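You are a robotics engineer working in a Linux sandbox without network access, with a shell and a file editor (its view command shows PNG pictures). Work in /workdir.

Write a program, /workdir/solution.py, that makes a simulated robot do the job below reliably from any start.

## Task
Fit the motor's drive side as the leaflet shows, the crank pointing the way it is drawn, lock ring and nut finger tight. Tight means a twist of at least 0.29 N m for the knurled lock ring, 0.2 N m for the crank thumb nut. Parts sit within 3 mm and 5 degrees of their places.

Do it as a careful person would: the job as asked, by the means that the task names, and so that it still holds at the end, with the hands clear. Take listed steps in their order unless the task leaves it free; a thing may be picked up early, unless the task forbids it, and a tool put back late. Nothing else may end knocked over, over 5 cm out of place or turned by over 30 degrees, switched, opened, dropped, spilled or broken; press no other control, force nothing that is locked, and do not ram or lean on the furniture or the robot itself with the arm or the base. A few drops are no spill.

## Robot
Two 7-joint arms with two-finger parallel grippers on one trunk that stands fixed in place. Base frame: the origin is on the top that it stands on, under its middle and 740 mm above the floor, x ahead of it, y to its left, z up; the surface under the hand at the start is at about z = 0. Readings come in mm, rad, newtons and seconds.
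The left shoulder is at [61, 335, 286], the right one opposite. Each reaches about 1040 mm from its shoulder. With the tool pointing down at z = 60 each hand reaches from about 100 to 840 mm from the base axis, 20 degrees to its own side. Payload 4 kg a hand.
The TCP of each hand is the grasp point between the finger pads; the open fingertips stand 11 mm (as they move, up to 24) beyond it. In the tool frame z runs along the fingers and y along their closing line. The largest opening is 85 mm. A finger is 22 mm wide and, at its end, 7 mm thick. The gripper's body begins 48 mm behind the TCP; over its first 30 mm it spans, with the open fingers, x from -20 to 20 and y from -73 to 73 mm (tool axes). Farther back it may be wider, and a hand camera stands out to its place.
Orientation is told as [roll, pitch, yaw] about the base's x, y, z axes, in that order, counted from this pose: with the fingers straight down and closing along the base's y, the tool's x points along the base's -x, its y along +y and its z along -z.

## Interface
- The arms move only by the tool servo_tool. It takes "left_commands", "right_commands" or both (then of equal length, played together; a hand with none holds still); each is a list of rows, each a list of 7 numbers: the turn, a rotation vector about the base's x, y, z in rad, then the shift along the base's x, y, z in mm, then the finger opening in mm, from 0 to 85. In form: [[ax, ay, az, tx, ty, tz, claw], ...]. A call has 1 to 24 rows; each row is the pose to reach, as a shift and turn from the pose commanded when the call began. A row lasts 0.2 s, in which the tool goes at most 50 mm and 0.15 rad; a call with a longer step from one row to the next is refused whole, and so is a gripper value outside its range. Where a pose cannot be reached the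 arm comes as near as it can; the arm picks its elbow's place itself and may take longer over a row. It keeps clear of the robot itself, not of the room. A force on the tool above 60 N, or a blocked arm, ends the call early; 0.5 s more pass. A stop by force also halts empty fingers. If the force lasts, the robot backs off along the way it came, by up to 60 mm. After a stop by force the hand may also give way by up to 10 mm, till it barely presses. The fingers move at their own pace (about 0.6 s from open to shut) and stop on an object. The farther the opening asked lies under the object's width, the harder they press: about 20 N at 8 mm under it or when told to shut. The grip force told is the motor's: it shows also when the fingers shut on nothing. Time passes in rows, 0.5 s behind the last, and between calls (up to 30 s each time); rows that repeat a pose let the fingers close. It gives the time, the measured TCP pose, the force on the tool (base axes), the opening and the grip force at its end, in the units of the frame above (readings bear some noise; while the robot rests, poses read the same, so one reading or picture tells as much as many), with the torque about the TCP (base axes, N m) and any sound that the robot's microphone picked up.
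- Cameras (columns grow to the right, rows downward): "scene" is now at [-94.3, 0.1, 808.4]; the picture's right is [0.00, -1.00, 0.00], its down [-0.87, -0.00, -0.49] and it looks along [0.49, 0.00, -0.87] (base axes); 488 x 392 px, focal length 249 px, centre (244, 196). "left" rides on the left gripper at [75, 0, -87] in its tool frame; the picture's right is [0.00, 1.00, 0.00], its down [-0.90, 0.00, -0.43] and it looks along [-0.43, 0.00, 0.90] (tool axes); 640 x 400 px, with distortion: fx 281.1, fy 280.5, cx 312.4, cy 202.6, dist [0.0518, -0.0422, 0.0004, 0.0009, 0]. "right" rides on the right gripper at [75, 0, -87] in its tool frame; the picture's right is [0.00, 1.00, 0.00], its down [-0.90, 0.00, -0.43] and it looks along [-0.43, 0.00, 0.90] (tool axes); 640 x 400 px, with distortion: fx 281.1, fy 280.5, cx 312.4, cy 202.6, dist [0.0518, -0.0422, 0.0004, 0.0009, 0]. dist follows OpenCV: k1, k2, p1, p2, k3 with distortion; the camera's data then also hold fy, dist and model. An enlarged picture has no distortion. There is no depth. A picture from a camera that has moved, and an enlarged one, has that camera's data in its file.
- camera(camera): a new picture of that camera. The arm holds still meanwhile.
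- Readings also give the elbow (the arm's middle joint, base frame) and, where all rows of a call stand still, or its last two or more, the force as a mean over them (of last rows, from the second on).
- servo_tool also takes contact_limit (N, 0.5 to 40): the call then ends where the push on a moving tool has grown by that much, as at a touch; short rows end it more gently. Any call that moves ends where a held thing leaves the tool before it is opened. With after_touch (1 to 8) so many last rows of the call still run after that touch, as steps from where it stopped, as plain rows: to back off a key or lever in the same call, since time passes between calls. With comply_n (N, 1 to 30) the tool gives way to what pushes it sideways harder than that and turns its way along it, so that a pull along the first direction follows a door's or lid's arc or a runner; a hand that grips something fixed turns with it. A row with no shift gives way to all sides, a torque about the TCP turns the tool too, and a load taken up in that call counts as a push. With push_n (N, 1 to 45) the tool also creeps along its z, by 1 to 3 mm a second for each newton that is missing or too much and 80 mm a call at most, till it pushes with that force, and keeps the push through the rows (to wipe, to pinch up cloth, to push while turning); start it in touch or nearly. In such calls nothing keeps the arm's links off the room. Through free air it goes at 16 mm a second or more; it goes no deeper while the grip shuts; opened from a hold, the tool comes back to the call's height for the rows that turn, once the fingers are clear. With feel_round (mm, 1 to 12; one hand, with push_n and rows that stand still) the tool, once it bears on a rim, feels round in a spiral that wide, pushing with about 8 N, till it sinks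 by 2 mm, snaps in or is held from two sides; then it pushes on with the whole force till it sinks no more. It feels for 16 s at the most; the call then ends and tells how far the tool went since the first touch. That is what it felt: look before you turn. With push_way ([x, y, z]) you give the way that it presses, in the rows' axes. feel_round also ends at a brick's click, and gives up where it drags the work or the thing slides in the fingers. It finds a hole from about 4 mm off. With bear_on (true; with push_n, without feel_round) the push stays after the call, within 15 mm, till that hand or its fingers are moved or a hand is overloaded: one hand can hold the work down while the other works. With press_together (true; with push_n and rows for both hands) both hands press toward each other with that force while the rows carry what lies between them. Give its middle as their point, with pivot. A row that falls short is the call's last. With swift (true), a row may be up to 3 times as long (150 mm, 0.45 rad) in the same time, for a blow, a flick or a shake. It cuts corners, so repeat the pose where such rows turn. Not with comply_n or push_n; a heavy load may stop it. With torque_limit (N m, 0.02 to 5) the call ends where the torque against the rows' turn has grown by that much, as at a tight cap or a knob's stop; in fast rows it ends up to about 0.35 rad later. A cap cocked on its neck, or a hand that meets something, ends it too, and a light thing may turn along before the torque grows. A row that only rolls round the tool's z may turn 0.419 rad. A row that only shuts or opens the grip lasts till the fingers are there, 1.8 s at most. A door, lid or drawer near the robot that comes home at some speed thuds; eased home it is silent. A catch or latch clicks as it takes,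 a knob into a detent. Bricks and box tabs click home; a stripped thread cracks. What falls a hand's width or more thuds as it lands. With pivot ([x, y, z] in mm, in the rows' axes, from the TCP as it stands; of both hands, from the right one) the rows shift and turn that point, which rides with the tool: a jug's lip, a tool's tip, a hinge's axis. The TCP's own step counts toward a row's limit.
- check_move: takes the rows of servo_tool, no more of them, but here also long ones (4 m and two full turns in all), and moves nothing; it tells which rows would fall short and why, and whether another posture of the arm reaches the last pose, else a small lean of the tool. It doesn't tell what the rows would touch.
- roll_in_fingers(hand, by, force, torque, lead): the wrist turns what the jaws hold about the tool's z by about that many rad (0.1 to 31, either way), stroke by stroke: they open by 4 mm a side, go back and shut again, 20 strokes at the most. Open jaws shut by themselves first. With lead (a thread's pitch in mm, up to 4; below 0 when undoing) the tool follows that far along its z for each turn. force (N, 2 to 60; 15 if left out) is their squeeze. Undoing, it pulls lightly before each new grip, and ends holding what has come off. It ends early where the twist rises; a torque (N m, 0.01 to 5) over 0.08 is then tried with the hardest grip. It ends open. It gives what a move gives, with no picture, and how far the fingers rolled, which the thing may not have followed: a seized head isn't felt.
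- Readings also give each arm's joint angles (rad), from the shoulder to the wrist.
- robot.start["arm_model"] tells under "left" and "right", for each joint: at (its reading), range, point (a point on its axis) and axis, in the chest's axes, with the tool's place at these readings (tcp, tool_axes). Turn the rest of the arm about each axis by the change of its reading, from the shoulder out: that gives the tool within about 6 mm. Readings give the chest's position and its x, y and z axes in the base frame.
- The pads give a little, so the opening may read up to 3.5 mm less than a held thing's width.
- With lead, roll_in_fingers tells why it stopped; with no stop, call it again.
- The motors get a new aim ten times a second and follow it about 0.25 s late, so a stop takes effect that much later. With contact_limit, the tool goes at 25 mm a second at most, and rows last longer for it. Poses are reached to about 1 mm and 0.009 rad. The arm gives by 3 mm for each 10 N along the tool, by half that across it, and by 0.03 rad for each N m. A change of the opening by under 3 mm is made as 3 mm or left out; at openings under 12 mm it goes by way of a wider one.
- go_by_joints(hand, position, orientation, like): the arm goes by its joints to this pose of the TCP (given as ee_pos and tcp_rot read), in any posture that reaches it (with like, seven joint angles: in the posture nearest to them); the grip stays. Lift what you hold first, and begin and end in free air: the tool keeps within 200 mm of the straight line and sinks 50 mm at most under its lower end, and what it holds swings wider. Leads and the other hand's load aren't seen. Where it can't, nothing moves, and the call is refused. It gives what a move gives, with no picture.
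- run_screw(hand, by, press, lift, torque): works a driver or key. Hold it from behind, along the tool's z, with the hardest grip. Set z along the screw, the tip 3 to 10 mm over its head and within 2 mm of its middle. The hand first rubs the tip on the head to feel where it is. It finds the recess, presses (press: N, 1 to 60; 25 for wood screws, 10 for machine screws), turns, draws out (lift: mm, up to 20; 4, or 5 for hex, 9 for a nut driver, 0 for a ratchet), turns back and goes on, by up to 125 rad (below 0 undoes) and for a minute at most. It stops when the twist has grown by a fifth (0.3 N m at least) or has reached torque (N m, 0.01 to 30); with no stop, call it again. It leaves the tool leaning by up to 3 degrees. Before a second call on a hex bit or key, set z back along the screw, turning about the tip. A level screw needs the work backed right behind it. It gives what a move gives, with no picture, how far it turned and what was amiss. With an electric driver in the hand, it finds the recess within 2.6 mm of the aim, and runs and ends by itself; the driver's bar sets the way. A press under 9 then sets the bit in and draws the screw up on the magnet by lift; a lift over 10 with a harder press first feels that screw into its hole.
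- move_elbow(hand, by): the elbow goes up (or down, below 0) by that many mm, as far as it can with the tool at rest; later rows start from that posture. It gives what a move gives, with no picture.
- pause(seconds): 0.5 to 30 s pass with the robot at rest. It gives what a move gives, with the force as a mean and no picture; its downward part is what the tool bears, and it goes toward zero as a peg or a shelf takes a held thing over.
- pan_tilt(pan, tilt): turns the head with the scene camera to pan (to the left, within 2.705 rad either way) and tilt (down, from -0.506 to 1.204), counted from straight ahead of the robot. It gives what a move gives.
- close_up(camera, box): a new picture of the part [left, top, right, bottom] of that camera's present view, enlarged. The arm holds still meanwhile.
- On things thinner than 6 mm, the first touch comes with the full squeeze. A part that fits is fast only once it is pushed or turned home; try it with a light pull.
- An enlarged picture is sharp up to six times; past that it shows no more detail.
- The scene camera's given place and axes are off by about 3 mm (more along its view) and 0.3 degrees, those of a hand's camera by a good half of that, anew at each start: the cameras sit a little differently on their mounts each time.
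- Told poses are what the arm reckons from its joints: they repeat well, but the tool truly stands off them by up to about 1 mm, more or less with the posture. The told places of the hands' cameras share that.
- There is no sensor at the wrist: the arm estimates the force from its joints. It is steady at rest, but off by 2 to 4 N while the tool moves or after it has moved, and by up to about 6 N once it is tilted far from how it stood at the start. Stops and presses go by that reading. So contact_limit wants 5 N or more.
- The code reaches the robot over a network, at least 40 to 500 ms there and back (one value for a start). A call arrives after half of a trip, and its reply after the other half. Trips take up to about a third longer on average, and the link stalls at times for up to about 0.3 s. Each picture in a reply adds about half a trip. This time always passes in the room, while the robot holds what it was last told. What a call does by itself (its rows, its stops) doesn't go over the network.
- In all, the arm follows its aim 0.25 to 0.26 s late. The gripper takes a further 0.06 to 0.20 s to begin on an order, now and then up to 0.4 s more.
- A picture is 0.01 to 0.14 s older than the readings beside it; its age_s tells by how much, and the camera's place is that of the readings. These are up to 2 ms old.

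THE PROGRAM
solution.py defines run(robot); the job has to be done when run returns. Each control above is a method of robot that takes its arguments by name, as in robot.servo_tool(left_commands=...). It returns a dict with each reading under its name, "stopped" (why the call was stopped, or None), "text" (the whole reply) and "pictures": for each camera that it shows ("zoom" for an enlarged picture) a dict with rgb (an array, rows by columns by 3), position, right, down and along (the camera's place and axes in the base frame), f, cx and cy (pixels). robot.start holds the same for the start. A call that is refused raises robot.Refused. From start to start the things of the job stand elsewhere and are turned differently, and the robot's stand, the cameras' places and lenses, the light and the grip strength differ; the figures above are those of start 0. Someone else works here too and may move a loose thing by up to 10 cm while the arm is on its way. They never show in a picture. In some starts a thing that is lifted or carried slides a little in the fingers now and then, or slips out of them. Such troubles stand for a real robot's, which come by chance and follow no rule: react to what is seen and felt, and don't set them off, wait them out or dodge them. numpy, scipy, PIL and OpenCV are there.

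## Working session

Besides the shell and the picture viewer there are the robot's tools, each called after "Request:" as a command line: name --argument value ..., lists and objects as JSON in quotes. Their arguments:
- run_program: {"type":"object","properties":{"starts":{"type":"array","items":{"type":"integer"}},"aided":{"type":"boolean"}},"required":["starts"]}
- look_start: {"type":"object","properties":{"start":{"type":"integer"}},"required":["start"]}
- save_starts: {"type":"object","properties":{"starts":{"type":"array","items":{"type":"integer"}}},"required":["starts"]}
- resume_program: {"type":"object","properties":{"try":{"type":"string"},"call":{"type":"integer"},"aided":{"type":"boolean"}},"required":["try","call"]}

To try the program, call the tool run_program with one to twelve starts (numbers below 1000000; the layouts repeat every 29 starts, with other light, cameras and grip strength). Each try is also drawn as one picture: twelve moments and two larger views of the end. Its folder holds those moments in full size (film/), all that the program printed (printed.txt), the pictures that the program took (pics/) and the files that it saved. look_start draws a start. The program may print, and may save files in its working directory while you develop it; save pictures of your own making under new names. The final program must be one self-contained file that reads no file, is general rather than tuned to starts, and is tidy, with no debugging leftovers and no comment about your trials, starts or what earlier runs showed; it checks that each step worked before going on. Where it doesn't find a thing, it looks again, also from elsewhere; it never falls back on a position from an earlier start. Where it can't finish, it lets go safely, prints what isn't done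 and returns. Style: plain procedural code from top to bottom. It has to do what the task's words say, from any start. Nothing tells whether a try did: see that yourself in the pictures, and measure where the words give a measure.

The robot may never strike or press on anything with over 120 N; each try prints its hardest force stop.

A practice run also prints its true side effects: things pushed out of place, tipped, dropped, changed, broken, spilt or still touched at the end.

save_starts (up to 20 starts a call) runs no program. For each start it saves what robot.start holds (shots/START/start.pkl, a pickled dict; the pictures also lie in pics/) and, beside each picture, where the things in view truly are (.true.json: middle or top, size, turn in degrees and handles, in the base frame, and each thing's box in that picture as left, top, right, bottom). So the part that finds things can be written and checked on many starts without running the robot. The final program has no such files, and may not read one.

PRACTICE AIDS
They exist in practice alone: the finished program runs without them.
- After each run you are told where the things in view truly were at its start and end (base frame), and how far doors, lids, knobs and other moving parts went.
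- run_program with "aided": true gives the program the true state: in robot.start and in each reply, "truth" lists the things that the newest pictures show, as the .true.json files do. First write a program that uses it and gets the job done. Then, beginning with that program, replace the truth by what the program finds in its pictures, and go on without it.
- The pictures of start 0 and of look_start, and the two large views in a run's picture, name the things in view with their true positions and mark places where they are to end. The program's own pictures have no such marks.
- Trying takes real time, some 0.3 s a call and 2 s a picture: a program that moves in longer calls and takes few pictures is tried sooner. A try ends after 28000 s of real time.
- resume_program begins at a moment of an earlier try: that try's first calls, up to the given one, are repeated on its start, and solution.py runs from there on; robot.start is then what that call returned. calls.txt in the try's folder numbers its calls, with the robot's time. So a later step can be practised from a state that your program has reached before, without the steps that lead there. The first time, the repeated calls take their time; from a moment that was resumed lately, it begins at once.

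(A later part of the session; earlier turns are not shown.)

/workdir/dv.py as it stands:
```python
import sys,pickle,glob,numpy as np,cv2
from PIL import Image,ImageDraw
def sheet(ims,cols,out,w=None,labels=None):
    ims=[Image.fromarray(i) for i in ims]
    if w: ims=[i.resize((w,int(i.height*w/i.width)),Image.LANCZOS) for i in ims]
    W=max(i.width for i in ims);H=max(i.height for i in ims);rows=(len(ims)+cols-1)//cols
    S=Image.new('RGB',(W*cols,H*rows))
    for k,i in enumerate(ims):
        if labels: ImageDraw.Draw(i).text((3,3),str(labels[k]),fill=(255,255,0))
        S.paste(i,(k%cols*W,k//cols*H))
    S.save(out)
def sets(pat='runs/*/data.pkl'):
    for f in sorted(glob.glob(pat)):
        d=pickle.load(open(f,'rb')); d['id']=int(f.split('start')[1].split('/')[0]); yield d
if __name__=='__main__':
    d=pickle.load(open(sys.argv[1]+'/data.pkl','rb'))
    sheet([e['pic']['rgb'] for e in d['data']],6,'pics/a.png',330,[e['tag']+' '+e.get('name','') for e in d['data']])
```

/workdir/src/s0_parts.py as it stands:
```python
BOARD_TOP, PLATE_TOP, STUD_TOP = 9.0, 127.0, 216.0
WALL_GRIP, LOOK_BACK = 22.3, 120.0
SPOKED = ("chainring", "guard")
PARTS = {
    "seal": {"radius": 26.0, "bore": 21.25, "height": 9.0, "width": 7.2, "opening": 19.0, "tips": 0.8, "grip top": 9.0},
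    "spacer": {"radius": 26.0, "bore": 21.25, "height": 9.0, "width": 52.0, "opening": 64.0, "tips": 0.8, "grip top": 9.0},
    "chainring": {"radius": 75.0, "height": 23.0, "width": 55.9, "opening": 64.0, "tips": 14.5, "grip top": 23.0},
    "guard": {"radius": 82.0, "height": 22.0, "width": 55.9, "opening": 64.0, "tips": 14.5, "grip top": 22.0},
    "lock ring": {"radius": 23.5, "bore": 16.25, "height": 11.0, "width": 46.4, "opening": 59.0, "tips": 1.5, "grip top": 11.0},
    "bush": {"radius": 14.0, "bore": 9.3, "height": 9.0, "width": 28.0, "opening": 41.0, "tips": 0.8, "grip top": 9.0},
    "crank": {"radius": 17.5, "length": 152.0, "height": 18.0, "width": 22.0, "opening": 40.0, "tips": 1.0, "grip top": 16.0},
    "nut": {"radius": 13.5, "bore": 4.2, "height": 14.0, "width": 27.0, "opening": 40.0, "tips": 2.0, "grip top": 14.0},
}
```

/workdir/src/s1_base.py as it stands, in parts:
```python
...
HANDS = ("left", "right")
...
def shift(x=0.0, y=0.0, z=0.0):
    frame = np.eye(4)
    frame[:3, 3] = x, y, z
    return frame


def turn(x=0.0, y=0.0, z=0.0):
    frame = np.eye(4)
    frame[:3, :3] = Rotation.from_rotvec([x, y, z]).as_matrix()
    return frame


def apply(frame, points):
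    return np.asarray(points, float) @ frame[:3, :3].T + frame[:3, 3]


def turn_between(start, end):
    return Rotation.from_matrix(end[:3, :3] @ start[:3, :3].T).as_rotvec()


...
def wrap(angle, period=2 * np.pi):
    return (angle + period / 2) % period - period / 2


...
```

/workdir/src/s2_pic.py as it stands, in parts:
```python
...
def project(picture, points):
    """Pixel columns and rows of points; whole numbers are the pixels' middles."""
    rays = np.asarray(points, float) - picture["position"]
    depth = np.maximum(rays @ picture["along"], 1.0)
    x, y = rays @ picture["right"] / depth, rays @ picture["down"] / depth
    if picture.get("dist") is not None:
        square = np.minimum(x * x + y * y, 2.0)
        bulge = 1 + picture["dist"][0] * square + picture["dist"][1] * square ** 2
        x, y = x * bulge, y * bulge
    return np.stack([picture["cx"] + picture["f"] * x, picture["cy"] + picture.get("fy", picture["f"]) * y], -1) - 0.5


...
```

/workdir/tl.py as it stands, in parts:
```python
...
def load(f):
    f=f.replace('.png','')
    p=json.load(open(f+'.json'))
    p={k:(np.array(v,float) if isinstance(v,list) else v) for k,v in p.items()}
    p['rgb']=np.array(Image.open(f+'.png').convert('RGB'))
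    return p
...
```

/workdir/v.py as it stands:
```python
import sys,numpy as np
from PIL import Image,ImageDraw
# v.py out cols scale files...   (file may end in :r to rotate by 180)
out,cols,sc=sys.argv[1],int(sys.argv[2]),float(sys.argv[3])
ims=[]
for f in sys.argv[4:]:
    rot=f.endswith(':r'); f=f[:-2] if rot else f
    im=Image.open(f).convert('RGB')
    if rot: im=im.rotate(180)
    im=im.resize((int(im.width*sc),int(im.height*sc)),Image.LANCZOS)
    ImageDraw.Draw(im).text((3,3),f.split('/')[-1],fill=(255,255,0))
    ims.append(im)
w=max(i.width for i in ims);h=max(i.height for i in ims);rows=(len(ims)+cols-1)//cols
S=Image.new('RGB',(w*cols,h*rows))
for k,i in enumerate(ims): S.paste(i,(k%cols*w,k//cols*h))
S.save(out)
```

View /workdir/pics/a.png

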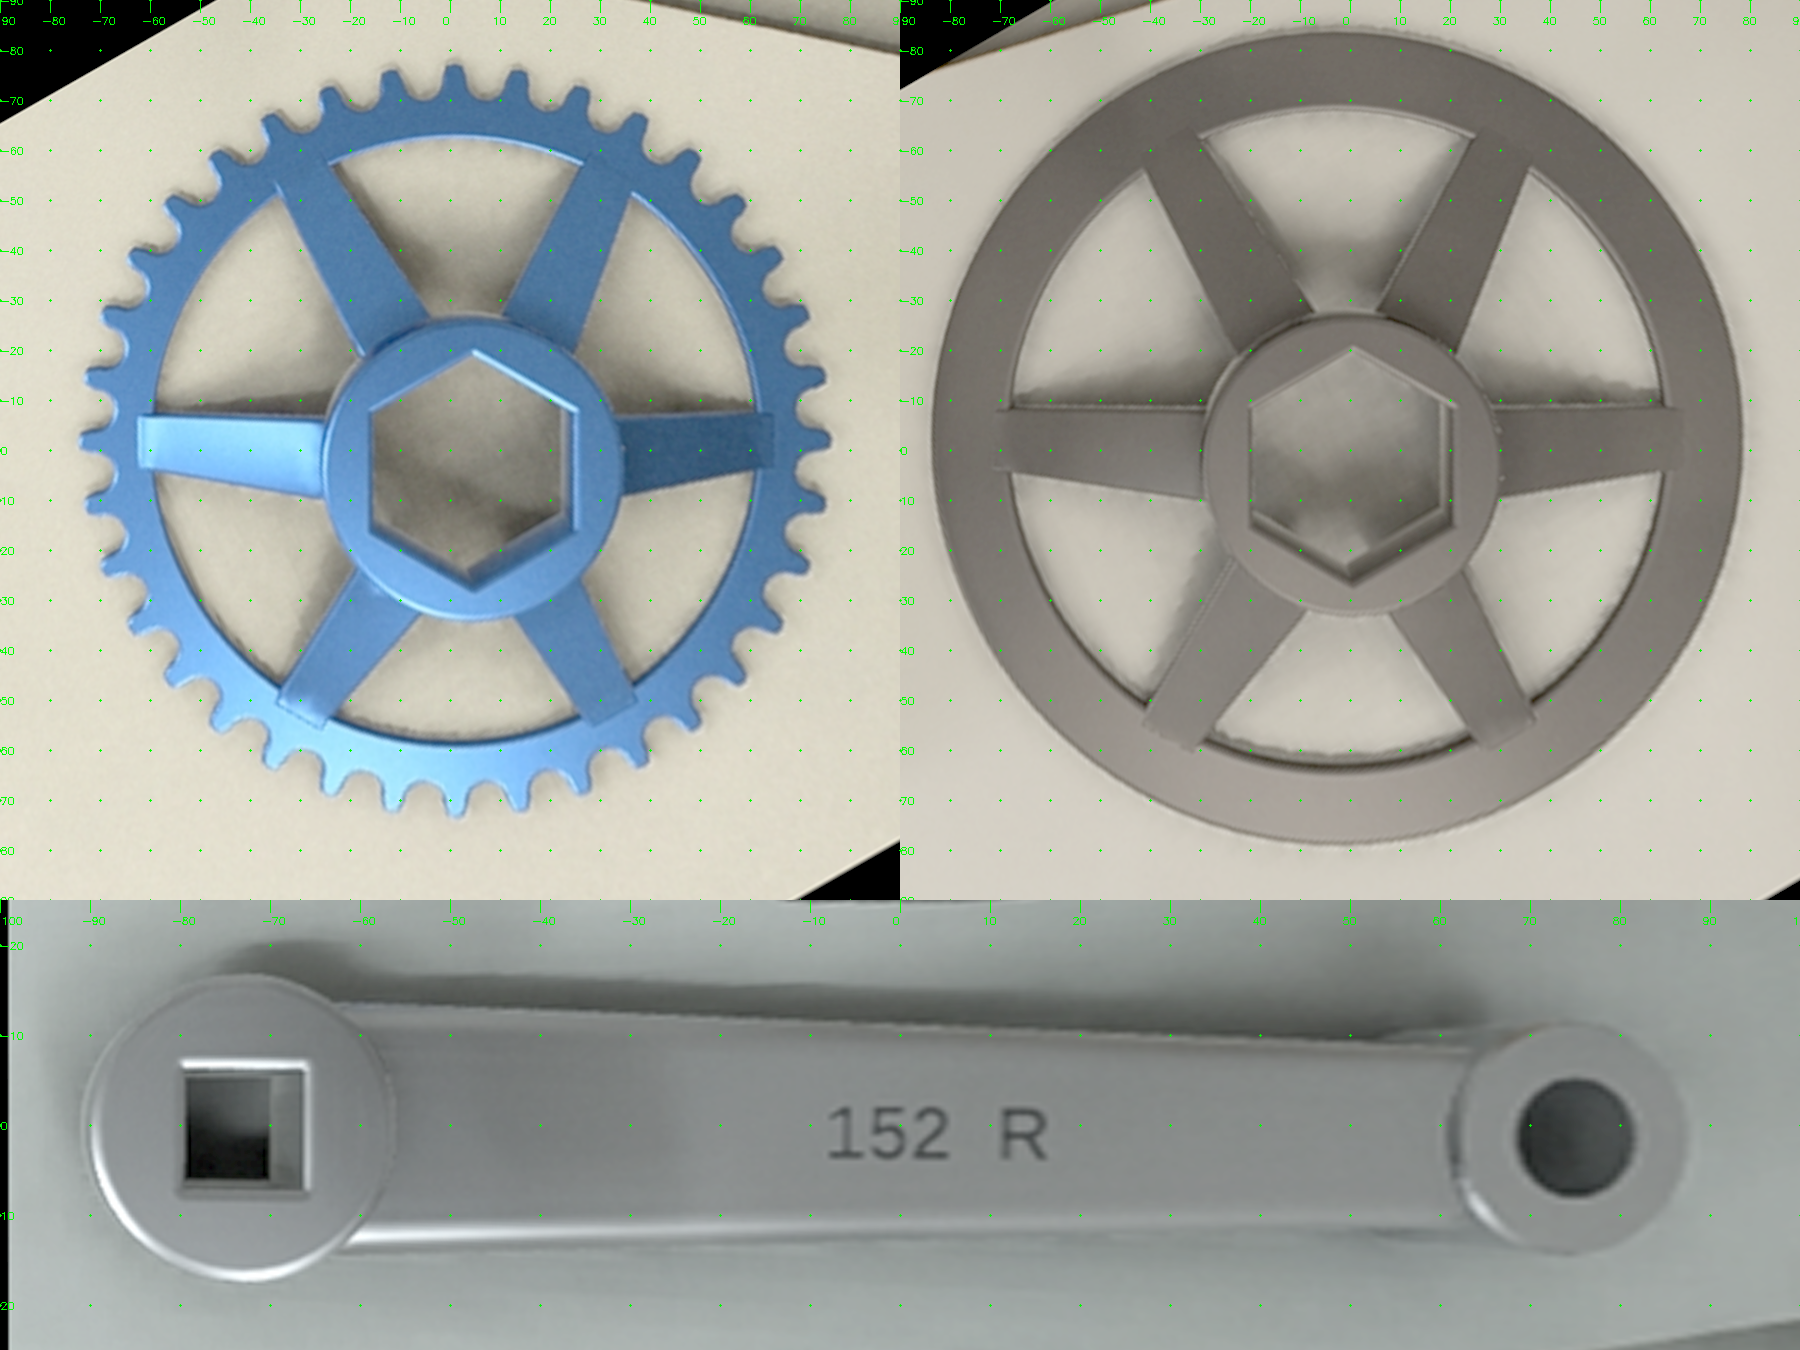

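```bash
cd /workdir/src && cat > s3_shape.py <<'EOF'

# ---------------------------------------------------------------- shapes, as the edges that a camera sees

def shape(points=np.zeros((0, 3)), tangents=np.zeros((0, 3)), solids=()):
    return {"points": np.asarray(points, float), "tangents": np.asarray(tangents, float), "solids": list(solids)}


def joined(*shapes):
    return shape(np.vstack([each["points"] for each in shapes]), np.vstack([each["tangents"] for each in shapes]),
                 [solid for each in shapes for solid in each["solids"]])


def placed(frame, each):
    back = np.linalg.inv(frame)
    return shape(apply(frame, each["points"]), each["tangents"] @ frame[:3, :3].T,
                 [(solid[0] @ back, *solid[1:]) for solid in each["solids"]])


def around(count, each):
    return joined(*[placed(turn(z=2 * np.pi * k / count), each) for k in range(count)])


def stroke(start, end, count):
    start, way = np.array(start, float), np.subtract(end, start)
    return shape(start + np.outer((np.arange(count) + 0.5) / count, way), np.tile(way / np.linalg.norm(way), (count, 1)))


def bow(radius, z, first, last, count):
    angles = np.radians(first + (last - first) * (np.arange(count) + 0.5) / count)
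    cos, sin = np.cos(angles), np.sin(angles)
    return shape(np.column_stack([radius * cos, radius * sin, np.full(count, z)]), np.column_stack([-sin, cos, 0 * cos]))


def mirrored(each):
    return joined(each, placed(np.diag([1.0, -1.0, 1.0, 1.0]), each))


def rim(radius, z, sides=0):
    """A circle, or a polygon with a flat towards x at this distance from its middle."""
    if not sides:
        return bow(radius, z, 0, 360, 12 * int(np.clip(radius // 5 + 2, 1 if radius < 3.5 else 2, 8)))
    half = 0.9 * radius * np.tan(np.pi / sides)
    return around(sides, stroke((radius, -half, z), (radius, half, z), 8))


def solid(outer, low, high, sides=0, inner=0.0, inner_sides=0):
    """A prism that hides the edges behind it."""
    return shape(solids=[(np.eye(4), outer, sides, inner, inner_sides, low, high)])


def post(radius, low, high, sides=0, bevel=0.0):
    return joined(rim(radius - bevel, high, sides), rim(radius, low, sides), solid(radius - bevel, low, high, sides))


def tube(outer, inner, low, high, sides=0, bevel=0.0):
    return joined(rim(outer - bevel, high), rim(outer, low), rim(inner, high, sides), rim(inner, low, sides),
                  solid(outer - bevel, low, high, 0, inner, sides))

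EOF
cat > s3_fit.py <<'EOF'

# ---------------------------------------------------------------- fitting shapes to pictures

def reach_across(points, sides):
    radius = np.hypot(points[..., 0], points[..., 1])
    return radius * np.cos(wrap(np.arctan2(points[..., 1], points[..., 0]), 2 * np.pi / sides)) if sides else radius


def hidden(points, eye, solids):
    """Which points have a solid between them and the eye."""
    rays = eye - points
    gone = np.zeros(len(points), bool)
    for frame, outer, sides, inner, inner_sides, low, high in solids:
        start, way = apply(frame, points), rays @ frame[:3, :3].T
        rise = np.where(np.abs(way[:, 2]) < 1e-6, 1e-6, way[:, 2])
        ends = np.clip((np.array([[low + 0.1], [high - 0.1]]) - start[:, 2]) / rise, 0, 1)
        shares = ends[0] + np.linspace(0, 1, 7)[:, None] * (ends[1] - ends[0])
        samples = start + shares[..., None] * way
        inside = reach_across(samples, sides) < outer - 0.1
        if inner:
            inside &= reach_across(samples, inner_sides) > inner + 0.1
        gone |= inside.any(0) & (ends[0] != ends[1])
    return gone


def contrast(picture):
    """The picture's colour gradients, as the parts xx, xy and yy of their products, against the grain."""
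    if "contrast" not in picture:
        smooth = cv2.GaussianBlur(np.log(picture["rgb"].astype(np.float32) + 25), (0, 0), 1.0)
        dx, dy = cv2.Sobel(smooth, -1, 1, 0) / 8, cv2.Sobel(smooth, -1, 0, 1) / 8
        products = np.dstack([(dx * dx).mean(2), (dx * dy).mean(2), (dy * dy).mean(2)])
        grain = np.percentile(np.sqrt(products[..., 0] + products[..., 2]), 40)
        picture["contrast"] = products / np.float32(2.2 * grain + 0.002) ** 2
    return picture["contrast"]


def sample(image, pixels):
    pixels = pixels.astype(np.float32)
    return cv2.remap(image, pixels[..., 0], pixels[..., 1], cv2.INTER_LINEAR)


def seen_edges(picture, model, pose):
    """The points of a shape that the camera can see, and their tangents, in the shape's own frame."""
    each = placed(pose, model)
    pixels = project(picture, each["points"])
    keep = ((pixels > 3) & (pixels < np.array(picture["rgb"].shape[1::-1]) - 4)).all(1)
    keep &= ~hidden(each["points"], picture["position"], each["solids"] + picture.get("screens", []))
    if "fingers" in picture:
        keep &= sample(picture["fingers"], pixels[None])[0] == 0
    return model["points"][keep], model["tangents"][keep]


def drawn(picture, edges, pose):
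    """Places in space, pixels and the pixels' normals of edge points."""
    points = apply(pose, edges[0])
    pixels = project(picture, points)
    along = project(picture, points + 0.1 * edges[1] @ pose[:3, :3].T) - pixels
    return points, pixels, along[:, ::-1] * [1, -1] / np.maximum(np.linalg.norm(along, axis=1, keepdims=True), 1e-9)


def pixels_per_mm(picture, point):
    return picture["f"] / max((point - picture["position"]) @ picture["along"], 20.0)


def nearest_edges(picture, pixels, normals, spread):
    """For each point the likeliest sharp edge along its normal: how many pixels off, and how sure."""
    reach = int(2.5 * spread) + 5
    offsets = np.arange(-reach, reach + 1.0)
    products = sample(contrast(picture), pixels[:, None] + offsets[:, None] * normals[:, None])
    cos2, sin2 = normals[:, :1] ** 2 - normals[:, 1:] ** 2, 2 * normals[:, :1] * normals[:, 1:]
    aligned = (products[..., 0] - products[..., 2]) * cos2 + 2 * products[..., 1] * sin2
    strength = np.sqrt(np.maximum(2.5 * aligned - 1.5 * (products[..., 0] + products[..., 2]), 0))
    before, middle, after = strength[:, 2:-4], strength[:, 3:-3], strength[:, 4:-2]
    sharp = np.maximum(middle - 0.8 * np.minimum(strength[:, :-6], strength[:, 6:]), 0)
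    sure = np.where((middle >= before) & (middle > after), sharp ** 2 / (sharp ** 2 + 1) * (0.8 + 0.2 * sharp / (sharp + 6)), 0)
    off = offsets[3:-3] + np.clip((after - before) / np.maximum(2 * (2 * middle - before - after), 1e-6), -0.5, 0.5)
    sure = sure * np.exp(-0.5 * (off / spread) ** 2)
    best = sure.argmax(1)[:, None]
    return np.take_along_axis(off, best, 1)[:, 0], np.take_along_axis(sure, best, 1)[:, 0]


def refine(pictures, model, pose, doubt, spreads=(1.5, 1.0, 0.7, 0.5, 0.35, 0.25, 0.25), prior=None):
    """Draw a shape onto the pictures' edges. doubt: how far it may be from the prior, in mm and rad, by axis.

    Gives the pose and the share of the shape's edges that lie on edges of the pictures.
    """
    prior = pose if prior is None else prior
    stiffness = np.diag(1 / np.square(doubt))
    for count, spread in enumerate(spreads):
        if count % 3 == 0:
            edges = [seen_edges(picture, model, pose) for picture in pictures]
        weights = stiffness.copy()
        pull = stiffness @ np.concatenate([prior[:3, 3] - pose[:3, 3], turn_between(pose, prior)])
        shares = []
        for picture, seen in zip(pictures, edges):
            if len(seen[0]) < 12:
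                continue
            points, pixels, normals = drawn(picture, seen, pose)
            scale = pixels_per_mm(picture, pose[:3, 3])
            off, sure = nearest_edges(picture, pixels, normals, np.hypot(spread * scale, 0.7))
            slope = np.column_stack([((project(picture, points + step) - pixels) * normals).sum(1) for step in np.eye(3)])
            slope = np.hstack([slope, np.cross(points - pose[:3, 3], slope)])
            trust = sure * 40 / len(sure) / np.hypot(0.5 * spread * scale, 0.4) ** 2
            weights += slope.T @ (slope * trust[:, None])
            pull += slope.T @ (off * trust)
            shares.append(sure.mean() * min(1.0, len(sure) / (0.3 * len(model["points"]))))
        if not shares:
            return pose, 0.0
        step = np.linalg.solve(weights, pull)
        pose = shift(*pose[:3, 3] + step[:3]) @ turn(*step[3:]) @ shift(*-pose[:3, 3]) @ pose
    return pose, float(np.mean(shares))


def edge_field(picture):
    """Thin, sharp edges as complex numbers: their sureness, turned by twice their normal's angle."""
    if "field" not in picture:
        xx, xy, yy = np.moveaxis(contrast(picture), 2, 0)
        doubled = xx - yy + 2j * xy
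        strength = np.sqrt(np.abs(doubled))
        normal = np.dstack([np.cos(np.angle(doubled) / 2), np.sin(np.angle(doubled) / 2)])
        grid = np.dstack(np.meshgrid(np.arange(xx.shape[1]), np.arange(xx.shape[0])))
        beside = {step: sample(strength, grid + step * normal) for step in (-3, -1, 1, 3)}
        sharp = np.maximum(strength - 0.8 * np.minimum(beside[-3], beside[3]), 0)
        sure = np.where((strength >= beside[-1]) & (strength > beside[1]), sharp ** 2 / (sharp ** 2 + 1), 0)
        sure *= (0.7 + 0.3 * sharp / (sharp + 6)) / np.abs(normal).max(2)
        picture["field"] = (np.dstack([doubled.real, doubled.imag]) * (sure / (strength ** 2 + 1e-6))[..., None]).astype(np.float32)
    return picture["field"]


def slide(picture, model, poses, reach, blur=0.8):
    """Slide each pose across the picture by up to reach mm; gives (score, pose) where it matches best."""
    scale = pixels_per_mm(picture, poses[0][:3, 3])
    shrink = min(1.0, 1.1 / (blur * scale))
    field = cv2.GaussianBlur(edge_field(picture), (0, 0), blur * scale) * np.float32(2.5 * blur * scale)
    field = cv2.resize(field, None, fx=shrink, fy=shrink, interpolation=cv2.INTER_LINEAR)
    steps = int(reach * scale * shrink) + 1
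    field = np.pad(field, ((steps + 1, steps + 1), (steps + 1, steps + 1), (0, 0)))
    windows = np.lib.stride_tricks.sliding_window_view(field, (2 * steps + 1, 2 * steps + 1), (0, 1))
    found = []
    for pose in poses:
        edges = seen_edges(picture, model, pose)
        if len(edges[0]) < 12:
            continue
        _, pixels, normals = drawn(picture, edges, pose)
        column, row = np.round((pixels + 0.5) * shrink + 0.5).astype(int).T
        doubled = np.column_stack([normals[:, 0] ** 2 - normals[:, 1] ** 2, 2 * normals[:, 0] * normals[:, 1]])
        scores = np.tensordot(doubled.astype(np.float32), windows[row, column], 2) / len(row)
        down, right = np.array(np.unravel_index(scores.argmax(), scores.shape)) - steps
        goal = project(picture, pose[:3, 3]) + np.array([right, down]) / shrink
        found.append((scores.max(), shift(*on_level(picture, goal, pose[2, 3]) - pose[:3, 3]) @ pose))
    return sorted(found, key=lambda pair: -pair[0])


def on_level(picture, pixel, height):
    """The point at this height that an enlarged picture shows at this pixel."""
    ray = (picture["along"] + (pixel[0] + 0.5 - picture["cx"]) / picture["f"] * picture["right"]
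           + (pixel[1] + 0.5 - picture["cy"]) / picture.get("fy", picture["f"]) * picture["down"])
    return picture["position"] + ray * (height - picture["position"][2]) / min(ray[2], -1e-3)


def match(picture, model, poses, reach, doubt, best=6):
    """The pose near one of these that fits the picture best, and its share of matched edges."""
    fits = [refine([picture], model, pose, doubt) for _, pose in slide(picture, model, poses, reach)[:best]]
    return max(fits, key=lambda fit: fit[1], default=(poses[0], 0.0))

EOF
cat > ../models.py <<'EOF'
def m_ring(ro,ri,h,bev): return tube(ro,ri,0,h,bevel=bev)
def m_sprocket(hub,hexa,low,high,rin,t,rout,w0,z0,w1,z1,teeth=False):
    spoke=mirrored(stroke((31,w0,z0),(rin-3,w1,z1),8))
    m=[tube(hub,hexa,low,high,6),around(6,joined(spoke,bow(rin,t,9,51,12))),solid(rout-(7 if teeth else 0),0,t,0,rin)]
    if not teeth: m.append(rim(rout,t))
    return joined(*m)
def m_chain(hub,hexa,low,high,rin,t,w0,z0,w1,z1,root,fx,fy,gx,gy):
    tooth=joined(mirrored(stroke((fx,fy,t),(gx,gy,t),1)),bow(root,t,4.9,5.1,1))
    return joined(m_sprocket(hub,hexa,low,high,rin,t,75,w0,z0,w1,z1,True),around(36,tooth))
def m_crank(rb,sq,h,L,rp,hp,zp,w0,w1,za,bev):
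    return joined(tube(rb,sq,0,h,4,bev),placed(shift(L),tube(rp,hp,0,zp,0,bev)),mirrored(stroke((16,w0,za),(134,w1,za),24)))
def m_motor(r1,zp,r2,x2,rs,zs,col,zc,hexa,zh,thr,zt,sh,zsh,sq,zq,st,zst,s2x,s2y,s3x):
    a=np.degrees(np.arccos((r1-r2)/x2))
    n=np.array([-np.cos(np.radians(a)),np.sin(np.radians(a)),0])
    plate=joined(bow(r1,zp,a-180,180-a,48),placed(shift(-x2),bow(r2,zp,180-a,180+a,24)),mirrored(stroke(r1*n+[0,0,zp],r2*n+[-x2,0,zp],12)))
    screws=joined(*[placed(shift(x,y),rim(2.75,zs)) for x,y in [(rs*np.cos(np.radians(b)),rs*np.sin(np.radians(b))) for b in(-80,-30,30,80)]+[(-s2x,s2y),(-s2x,-s2y),(-s3x,0)]])
    return joined(plate,screws,post(col,127,zc),post(hexa,zc,zh,6),post(thr,zh,zt),post(sh,zt,zsh),post(sq,zsh,zq,4),post(4,zq,zst-1),rim(st,zst))
MK={'seal':m_ring,'spacer':m_ring,'lock ring':m_ring,'bush':m_ring,'nut':m_ring,'chainring':m_chain,'guard':m_sprocket,'crank':m_crank,'motor':m_motor}
DIM={'seal':[26,21.25,9,.3],'spacer':[26,21.25,9,.6],'lock ring':[23.5,16.25,11,.3],'bush':[14,9.3,9,.3],'nut':[13.3,4.2,14,.3],
 'chainring':[27.7,18.6,12,23,60.5,3,7.4,15,5.3,5,68,72,2,73,1.6],'guard':[27.7,18.6,11,22,65.5,3,81.3,8.6,15,6.2,5],
 'crank':[17,6.5,18,150,13,6.5,16,13.3,9.7,12,.3],
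 'motor':[64,124,48,66,58,127,21,134,18,162.5,16,177,9,186,6.25,202,3.1,216,82,40,108]}
EOF
cat > ../off.py <<'EOF'
import sys,time,pickle,json,os
for f in('src/s1_base.py','src/s0_parts.py','src/s2_pic.py','src/s3_shape.py','src/s3_fit.py','models.py'): exec(open(f).read())
from dv import sets,sheet
if os.path.exists('dim.json'): DIM.update(json.load(open('dim.json')))
TRUE={'seal':'dust seal','spacer':'chainring spacer','chainring':'dished chainring','guard':'chain guard','lock ring':'knurled lock ring','bush':'spindle bush','crank':'short crank','nut':'crank thumb nut'}
def true_pose(o,name): return shift(*o['centre'])@turn(z=np.radians(o['yaw']))@shift(-74 if name=='crank' else 0,0,-PARTS[name]['height']/2)
def true_spindle(d): c=d['truth']['cradled motor']['centre']; return shift(c[0],c[1]-30,0)@turn(z=-np.pi/2)
def overlay(pic,model,pose,col=(0,255,0),im=None):
    im=pic['rgb'].copy() if im is None else im
    e=seen_edges(pic,model,pose)
    if len(e[0]):
        _,px,n=drawn(pic,e,pose); off,sure=nearest_edges(pic,px,n,np.hypot(.25*pixels_per_mm(pic,pose[:3,3]),.7))
        for p,s in zip(px,sure): cv2.circle(im,tuple(int(round(v*16)) for v in p),20,col if s>.4 else (255,0,255),-1,cv2.LINE_AA,4)
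    return im
EOF
cat > ../cal.py <<'EOF'
exec(open('off.py').read())
from scipy.optimize import least_squares
name=sys.argv[1]
groups=[]
for d in sets():
    if name=='motor':
        for h in HANDS:
            E=[e for e in d['data'] if e['tag']=='spindle' and e['cam']==h]
            if len(E)==2: groups.append((d['id'],[e['pic'] for e in E],true_spindle(d)))
    else:
        E=[e for e in d['data'] if e.get('name')==name]
        if len(E)!=2: continue
        t=d['truth'][TRUE[name]]; t0=E[0].get('truth',d['truth'])[TRUE[name]]
        if t['tilt']>0 or np.abs(np.subtract(t['centre'],t0['centre'])).max()>1: continue
        P=true_pose(t,name); P[2,3]=9*round(P[2,3]/9)
        if np.abs(project(E[1]['pic'],P[:3,3])-320).max()>500: continue
        groups.append((d['id'],[e['pic'] for e in E],P))
dim=np.array(DIM[name],float); dim0=dim.copy()
doubt=np.array([1.5,1.5,1.2,.005,.005,.02])
poses=[None]*len(groups)
for it in range(4):
    M=MK[name](*dim); obs=[]; sc=[]
    for g,(i,pics,P) in enumerate(groups):
        Q=match(pics[1],M,[P],5,doubt)[0] if it==0 else poses[g]
        Q,s=refine(pics,M,Q,doubt,prior=P); poses[g]=Q; sc.append(s)
    med=np.median(sc); H=np.diag(np.ones(len(dim))/1.0**2); b=(dim0-dim)/1.0**2
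    dM=[(MK[name](*(dim+np.eye(len(dim))[k]*1e-3))) for k in range(len(dim))]
    dM=[(m['points']-M['points'])/1e-3 if m['points'].shape==M['points'].shape else (M['points']-MK[name](*(dim-np.eye(len(dim))[k]*1e-3))['points'])/1e-3 for k,m in enumerate(dM)]
    dM=np.array(dM)
    for g,(i,pics,P) in enumerate(groups):
        if sc[g]<.6*med: continue
        Q=poses[g]; n=len(dim); A=np.zeros((6+n,6+n)); r=np.zeros(6+n)
        A[:6,:6]=np.diag(1/doubt**2); r[:6]=A[:6,:6]@np.concatenate([P[:3,3]-Q[:3,3],turn_between(Q,P)])
        for pic in pics:
            idx=dict(M); idx['tangents']=np.column_stack([np.arange(len(M['points']))]*3).astype(float)
            k=seen_edges(pic,idx,Q)[1][:,0].astype(int)
            pts,px,nr=drawn(pic,(M['points'][k],M['tangents'][k]),Q); scale=pixels_per_mm(pic,Q[:3,3])
            off,sure=nearest_edges(pic,px,nr,np.hypot([.8,.5,.35,.3][it]*scale,.7))
            sl=np.column_stack([((project(pic,pts+s)-px)*nr).sum(1) for s in np.eye(3)])
            J=np.hstack([sl,np.cross(pts-Q[:3,3],sl),np.einsum('kpi,pi->pk',dM[:,k]@Q[:3,:3].T,sl)])
            w=sure*60/len(sure)/np.hypot(.15*scale,.4)**2
            A+=J.T@(J*w[:,None]); r+=J.T@(off*w)
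        S=np.linalg.inv(A[:6,:6]); H+=A[6:,6:]-A[6:,:6]@S@A[:6,6:]; b+=r[6:]-A[6:,:6]@S@r[:6]
    dim=dim+np.linalg.solve(H,b)
    print(it,len(groups),'score',np.round(np.percentile(sc,[0,25,50,100]),2),np.round(dim,2).tolist())
print('sd',np.round(np.sqrt(np.diag(np.linalg.inv(H))),2).tolist())
err=np.array([np.concatenate([Q[:3,3]-P[:3,3],np.degrees(turn_between(P,Q))]) for Q,(i,_,P) in zip(poses,groups)])
print('err mean',err.mean(0).round(2),'sd',err.std(0).round(2))
J=json.load(open('dim.json')) if os.path.exists('dim.json') else {}
J[name]=np.round(dim,2).tolist(); json.dump(J,open('dim.json','w'))
M=MK[name](*dim)
sheet([overlay(pics[k],M,Q) for Q,(i,pics,P) in list(zip(poses,groups))[:2] for k in(0,1)],4,f'pics/cal_{name.replace(" ","")}.png',490)
EOF
cd .. && rm -f dim.json; for n in seal spacer "lock ring" bush nut chainring guard crank motor; do echo == $n; python3 cal.py "$n" | tail -4; done; python3 v.py pics/a.png 1 1 pics/cal_{spacer,lockring,nut,chainring,guard,crank,motor}.png
```

```text
== seal
2 9 score [0.69 0.72 0.75 0.78] [26.02, 21.31, 7.95, 0.35]
3 9 score [0.69 0.72 0.75 0.78] [26.02, 21.3, 7.95, 0.36]
sd [0.02, 0.02, 0.04, 0.02]
err mean [-0.03 -0.49 -0.18 -0.07 -0.15 -0.01] sd [1.26 1.4  1.3  0.08 0.15 0.01]
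== spacer
2 13 score [0.51 0.64 0.68 0.82] [26.03, 21.34, 8.03, 0.56]
3 13 score [0.51 0.64 0.68 0.82] [26.04, 21.34, 8.03, 0.58]
sd [0.02, 0.01, 0.04, 0.02]
err mean [-0.67  0.77  0.52  0.06  0.1   0.  ] sd [1.03 1.55 2.43 0.18 0.17 0.01]
== lock ring
2 11 score [0.48 0.54 0.58 0.64] [23.21, 16.71, 10.7, -0.05]
3 11 score [0.49 0.54 0.58 0.64] [23.18, 16.72, 10.68, -0.1]
sd [0.02, 0.01, 0.06, 0.02]
err mean [ 0.08 -0.53  0.66  0.13  0.01  0.01] sd [1.16 1.25 2.23 0.22 0.12 0.01]
== bush
2 11 score [0.63 0.69 0.76 0.79] [13.96, 9.55, 8.46, 0.25]
3 11 score [0.64 0.69 0.76 0.79] [13.97, 9.55, 8.44, 0.27]
sd [0.02, 0.01, 0.03, 0.02]
err mean [-0.61 -0.28  0.84  0.16 -0.05  0.  ] sd [2.39 1.42 2.41 0.17 0.23 0.01]
== nut
2 11 score [0.48 0.49 0.5  0.55] [13.61, 4.46, 13.89, -0.01]
3 11 score [0.45 0.48 0.49 0.57] [13.6, 4.47, 13.9, -0.17]
sd [0.02, 0.01, 0.07, 0.02]
err mean [-0.7  -0.37 -0.66 -0.03 -0.02 -0.  ] sd [0.97 1.01 1.32 0.1  0.1  0.01]
== chainring
2 15 score [0.55 0.58 0.6  0.63] [27.49, 18.74, 13.35, 22.75, 61.19, 2.0, 7.51, 13.71, 5.77, 3.56, 68.71, 72.23, 2.53, 73.23, 2.13]
3 15 score [0.56 0.58 0.6  0.63] [27.44, 18.75, 13.32, 22.79, 61.26, 1.87, 7.53, 13.6, 5.78, 3.44, 68.77, 72.24, 2.55, 73.24, 2.15]
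sd [0.02, 0.02, 0.28, 0.27, 0.04, 0.27, 0.03, 0.28, 0.03, 0.28, 0.05, 0.96, 0.75, 0.96, 0.75]
err mean [-0.01 -0.51 -0.25  0.   -0.04 -0.12] sd [1.14 1.25 2.13 0.11 0.17 0.29]
== guard
2 12 score [0.5  0.58 0.59 0.64] [27.35, 18.97, 11.98, 22.03, 65.85, 1.7, 81.93, 8.32, 13.78, 6.34, 4.61]
3 12 score [0.5  0.59 0.6  0.65] [27.32, 18.99, 12.08, 21.93, 65.91, 1.32, 82.11, 8.32, 13.62, 6.35, 4.45]
sd [0.03, 0.03, 0.3, 0.29, 0.05, 0.3, 0.06, 0.04, 0.3, 0.04, 0.31]
err mean [ 0.26  0.18 -0.29 -0.1   0.09  0.27] sd [2.09 1.04 1.76 0.14 0.12 0.22]
== crank
2 8 score [0.51 0.56 0.57 0.62] [16.74, 6.64, 18.32, 151.75, 12.84, 6.69, 16.07, 13.84, 10.44, 13.7, 0.06]
3 8 score [0.52 0.56 0.57 0.63] [16.69, 6.66, 18.48, 151.79, 12.86, 6.69, 16.01, 13.86, 10.45, 13.67, 0.09]
sd [0.06, 0.02, 0.34, 0.15, 0.06, 0.03, 0.21, 0.08, 0.08, 0.76, 0.05]
err mean [ 0.65  0.83 -0.16 -0.1   0.17 -0.12] sd [0.83 1.84 1.34 0.27 0.22 0.45]
== motor
2 28 score [0.25 0.39 0.45 0.53] [63.48, 127.93, 47.24, 64.5, 58.33, 127.98, 20.92, 133.6, 17.77, 162.9, 16.22, 177.48, 9.0, 186.88, 6.2, 202.49, 2.96, 216.13, 81.45, 39.93, 107.59]
3 28 score [0.26 0.43 0.49 0.55] [63.43, 128.28, 47.04, 64.67, 58.37, 128.15, 20.93, 133.63, 17.76, 163.03, 16.26, 177.45, 9.01, 186.97, 6.21, 202.57, 2.95, 216.19, 81.25, 39.88, 107.52]
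sd [0.05, 0.17, 0.11, 0.27, 0.03, 0.13, 0.01, 0.12, 0.01, 0.12, 0.01, 0.12, 0.01, 0.12, 0.01, 0.12, 0.01, 0.12, 0.08, 0.05, 0.41]
err mean [-0.    0.39  0.13 -0.11  0.   -0.  ] sd [1.21 1.85 1.67 0.2  0.13 0.31]
```

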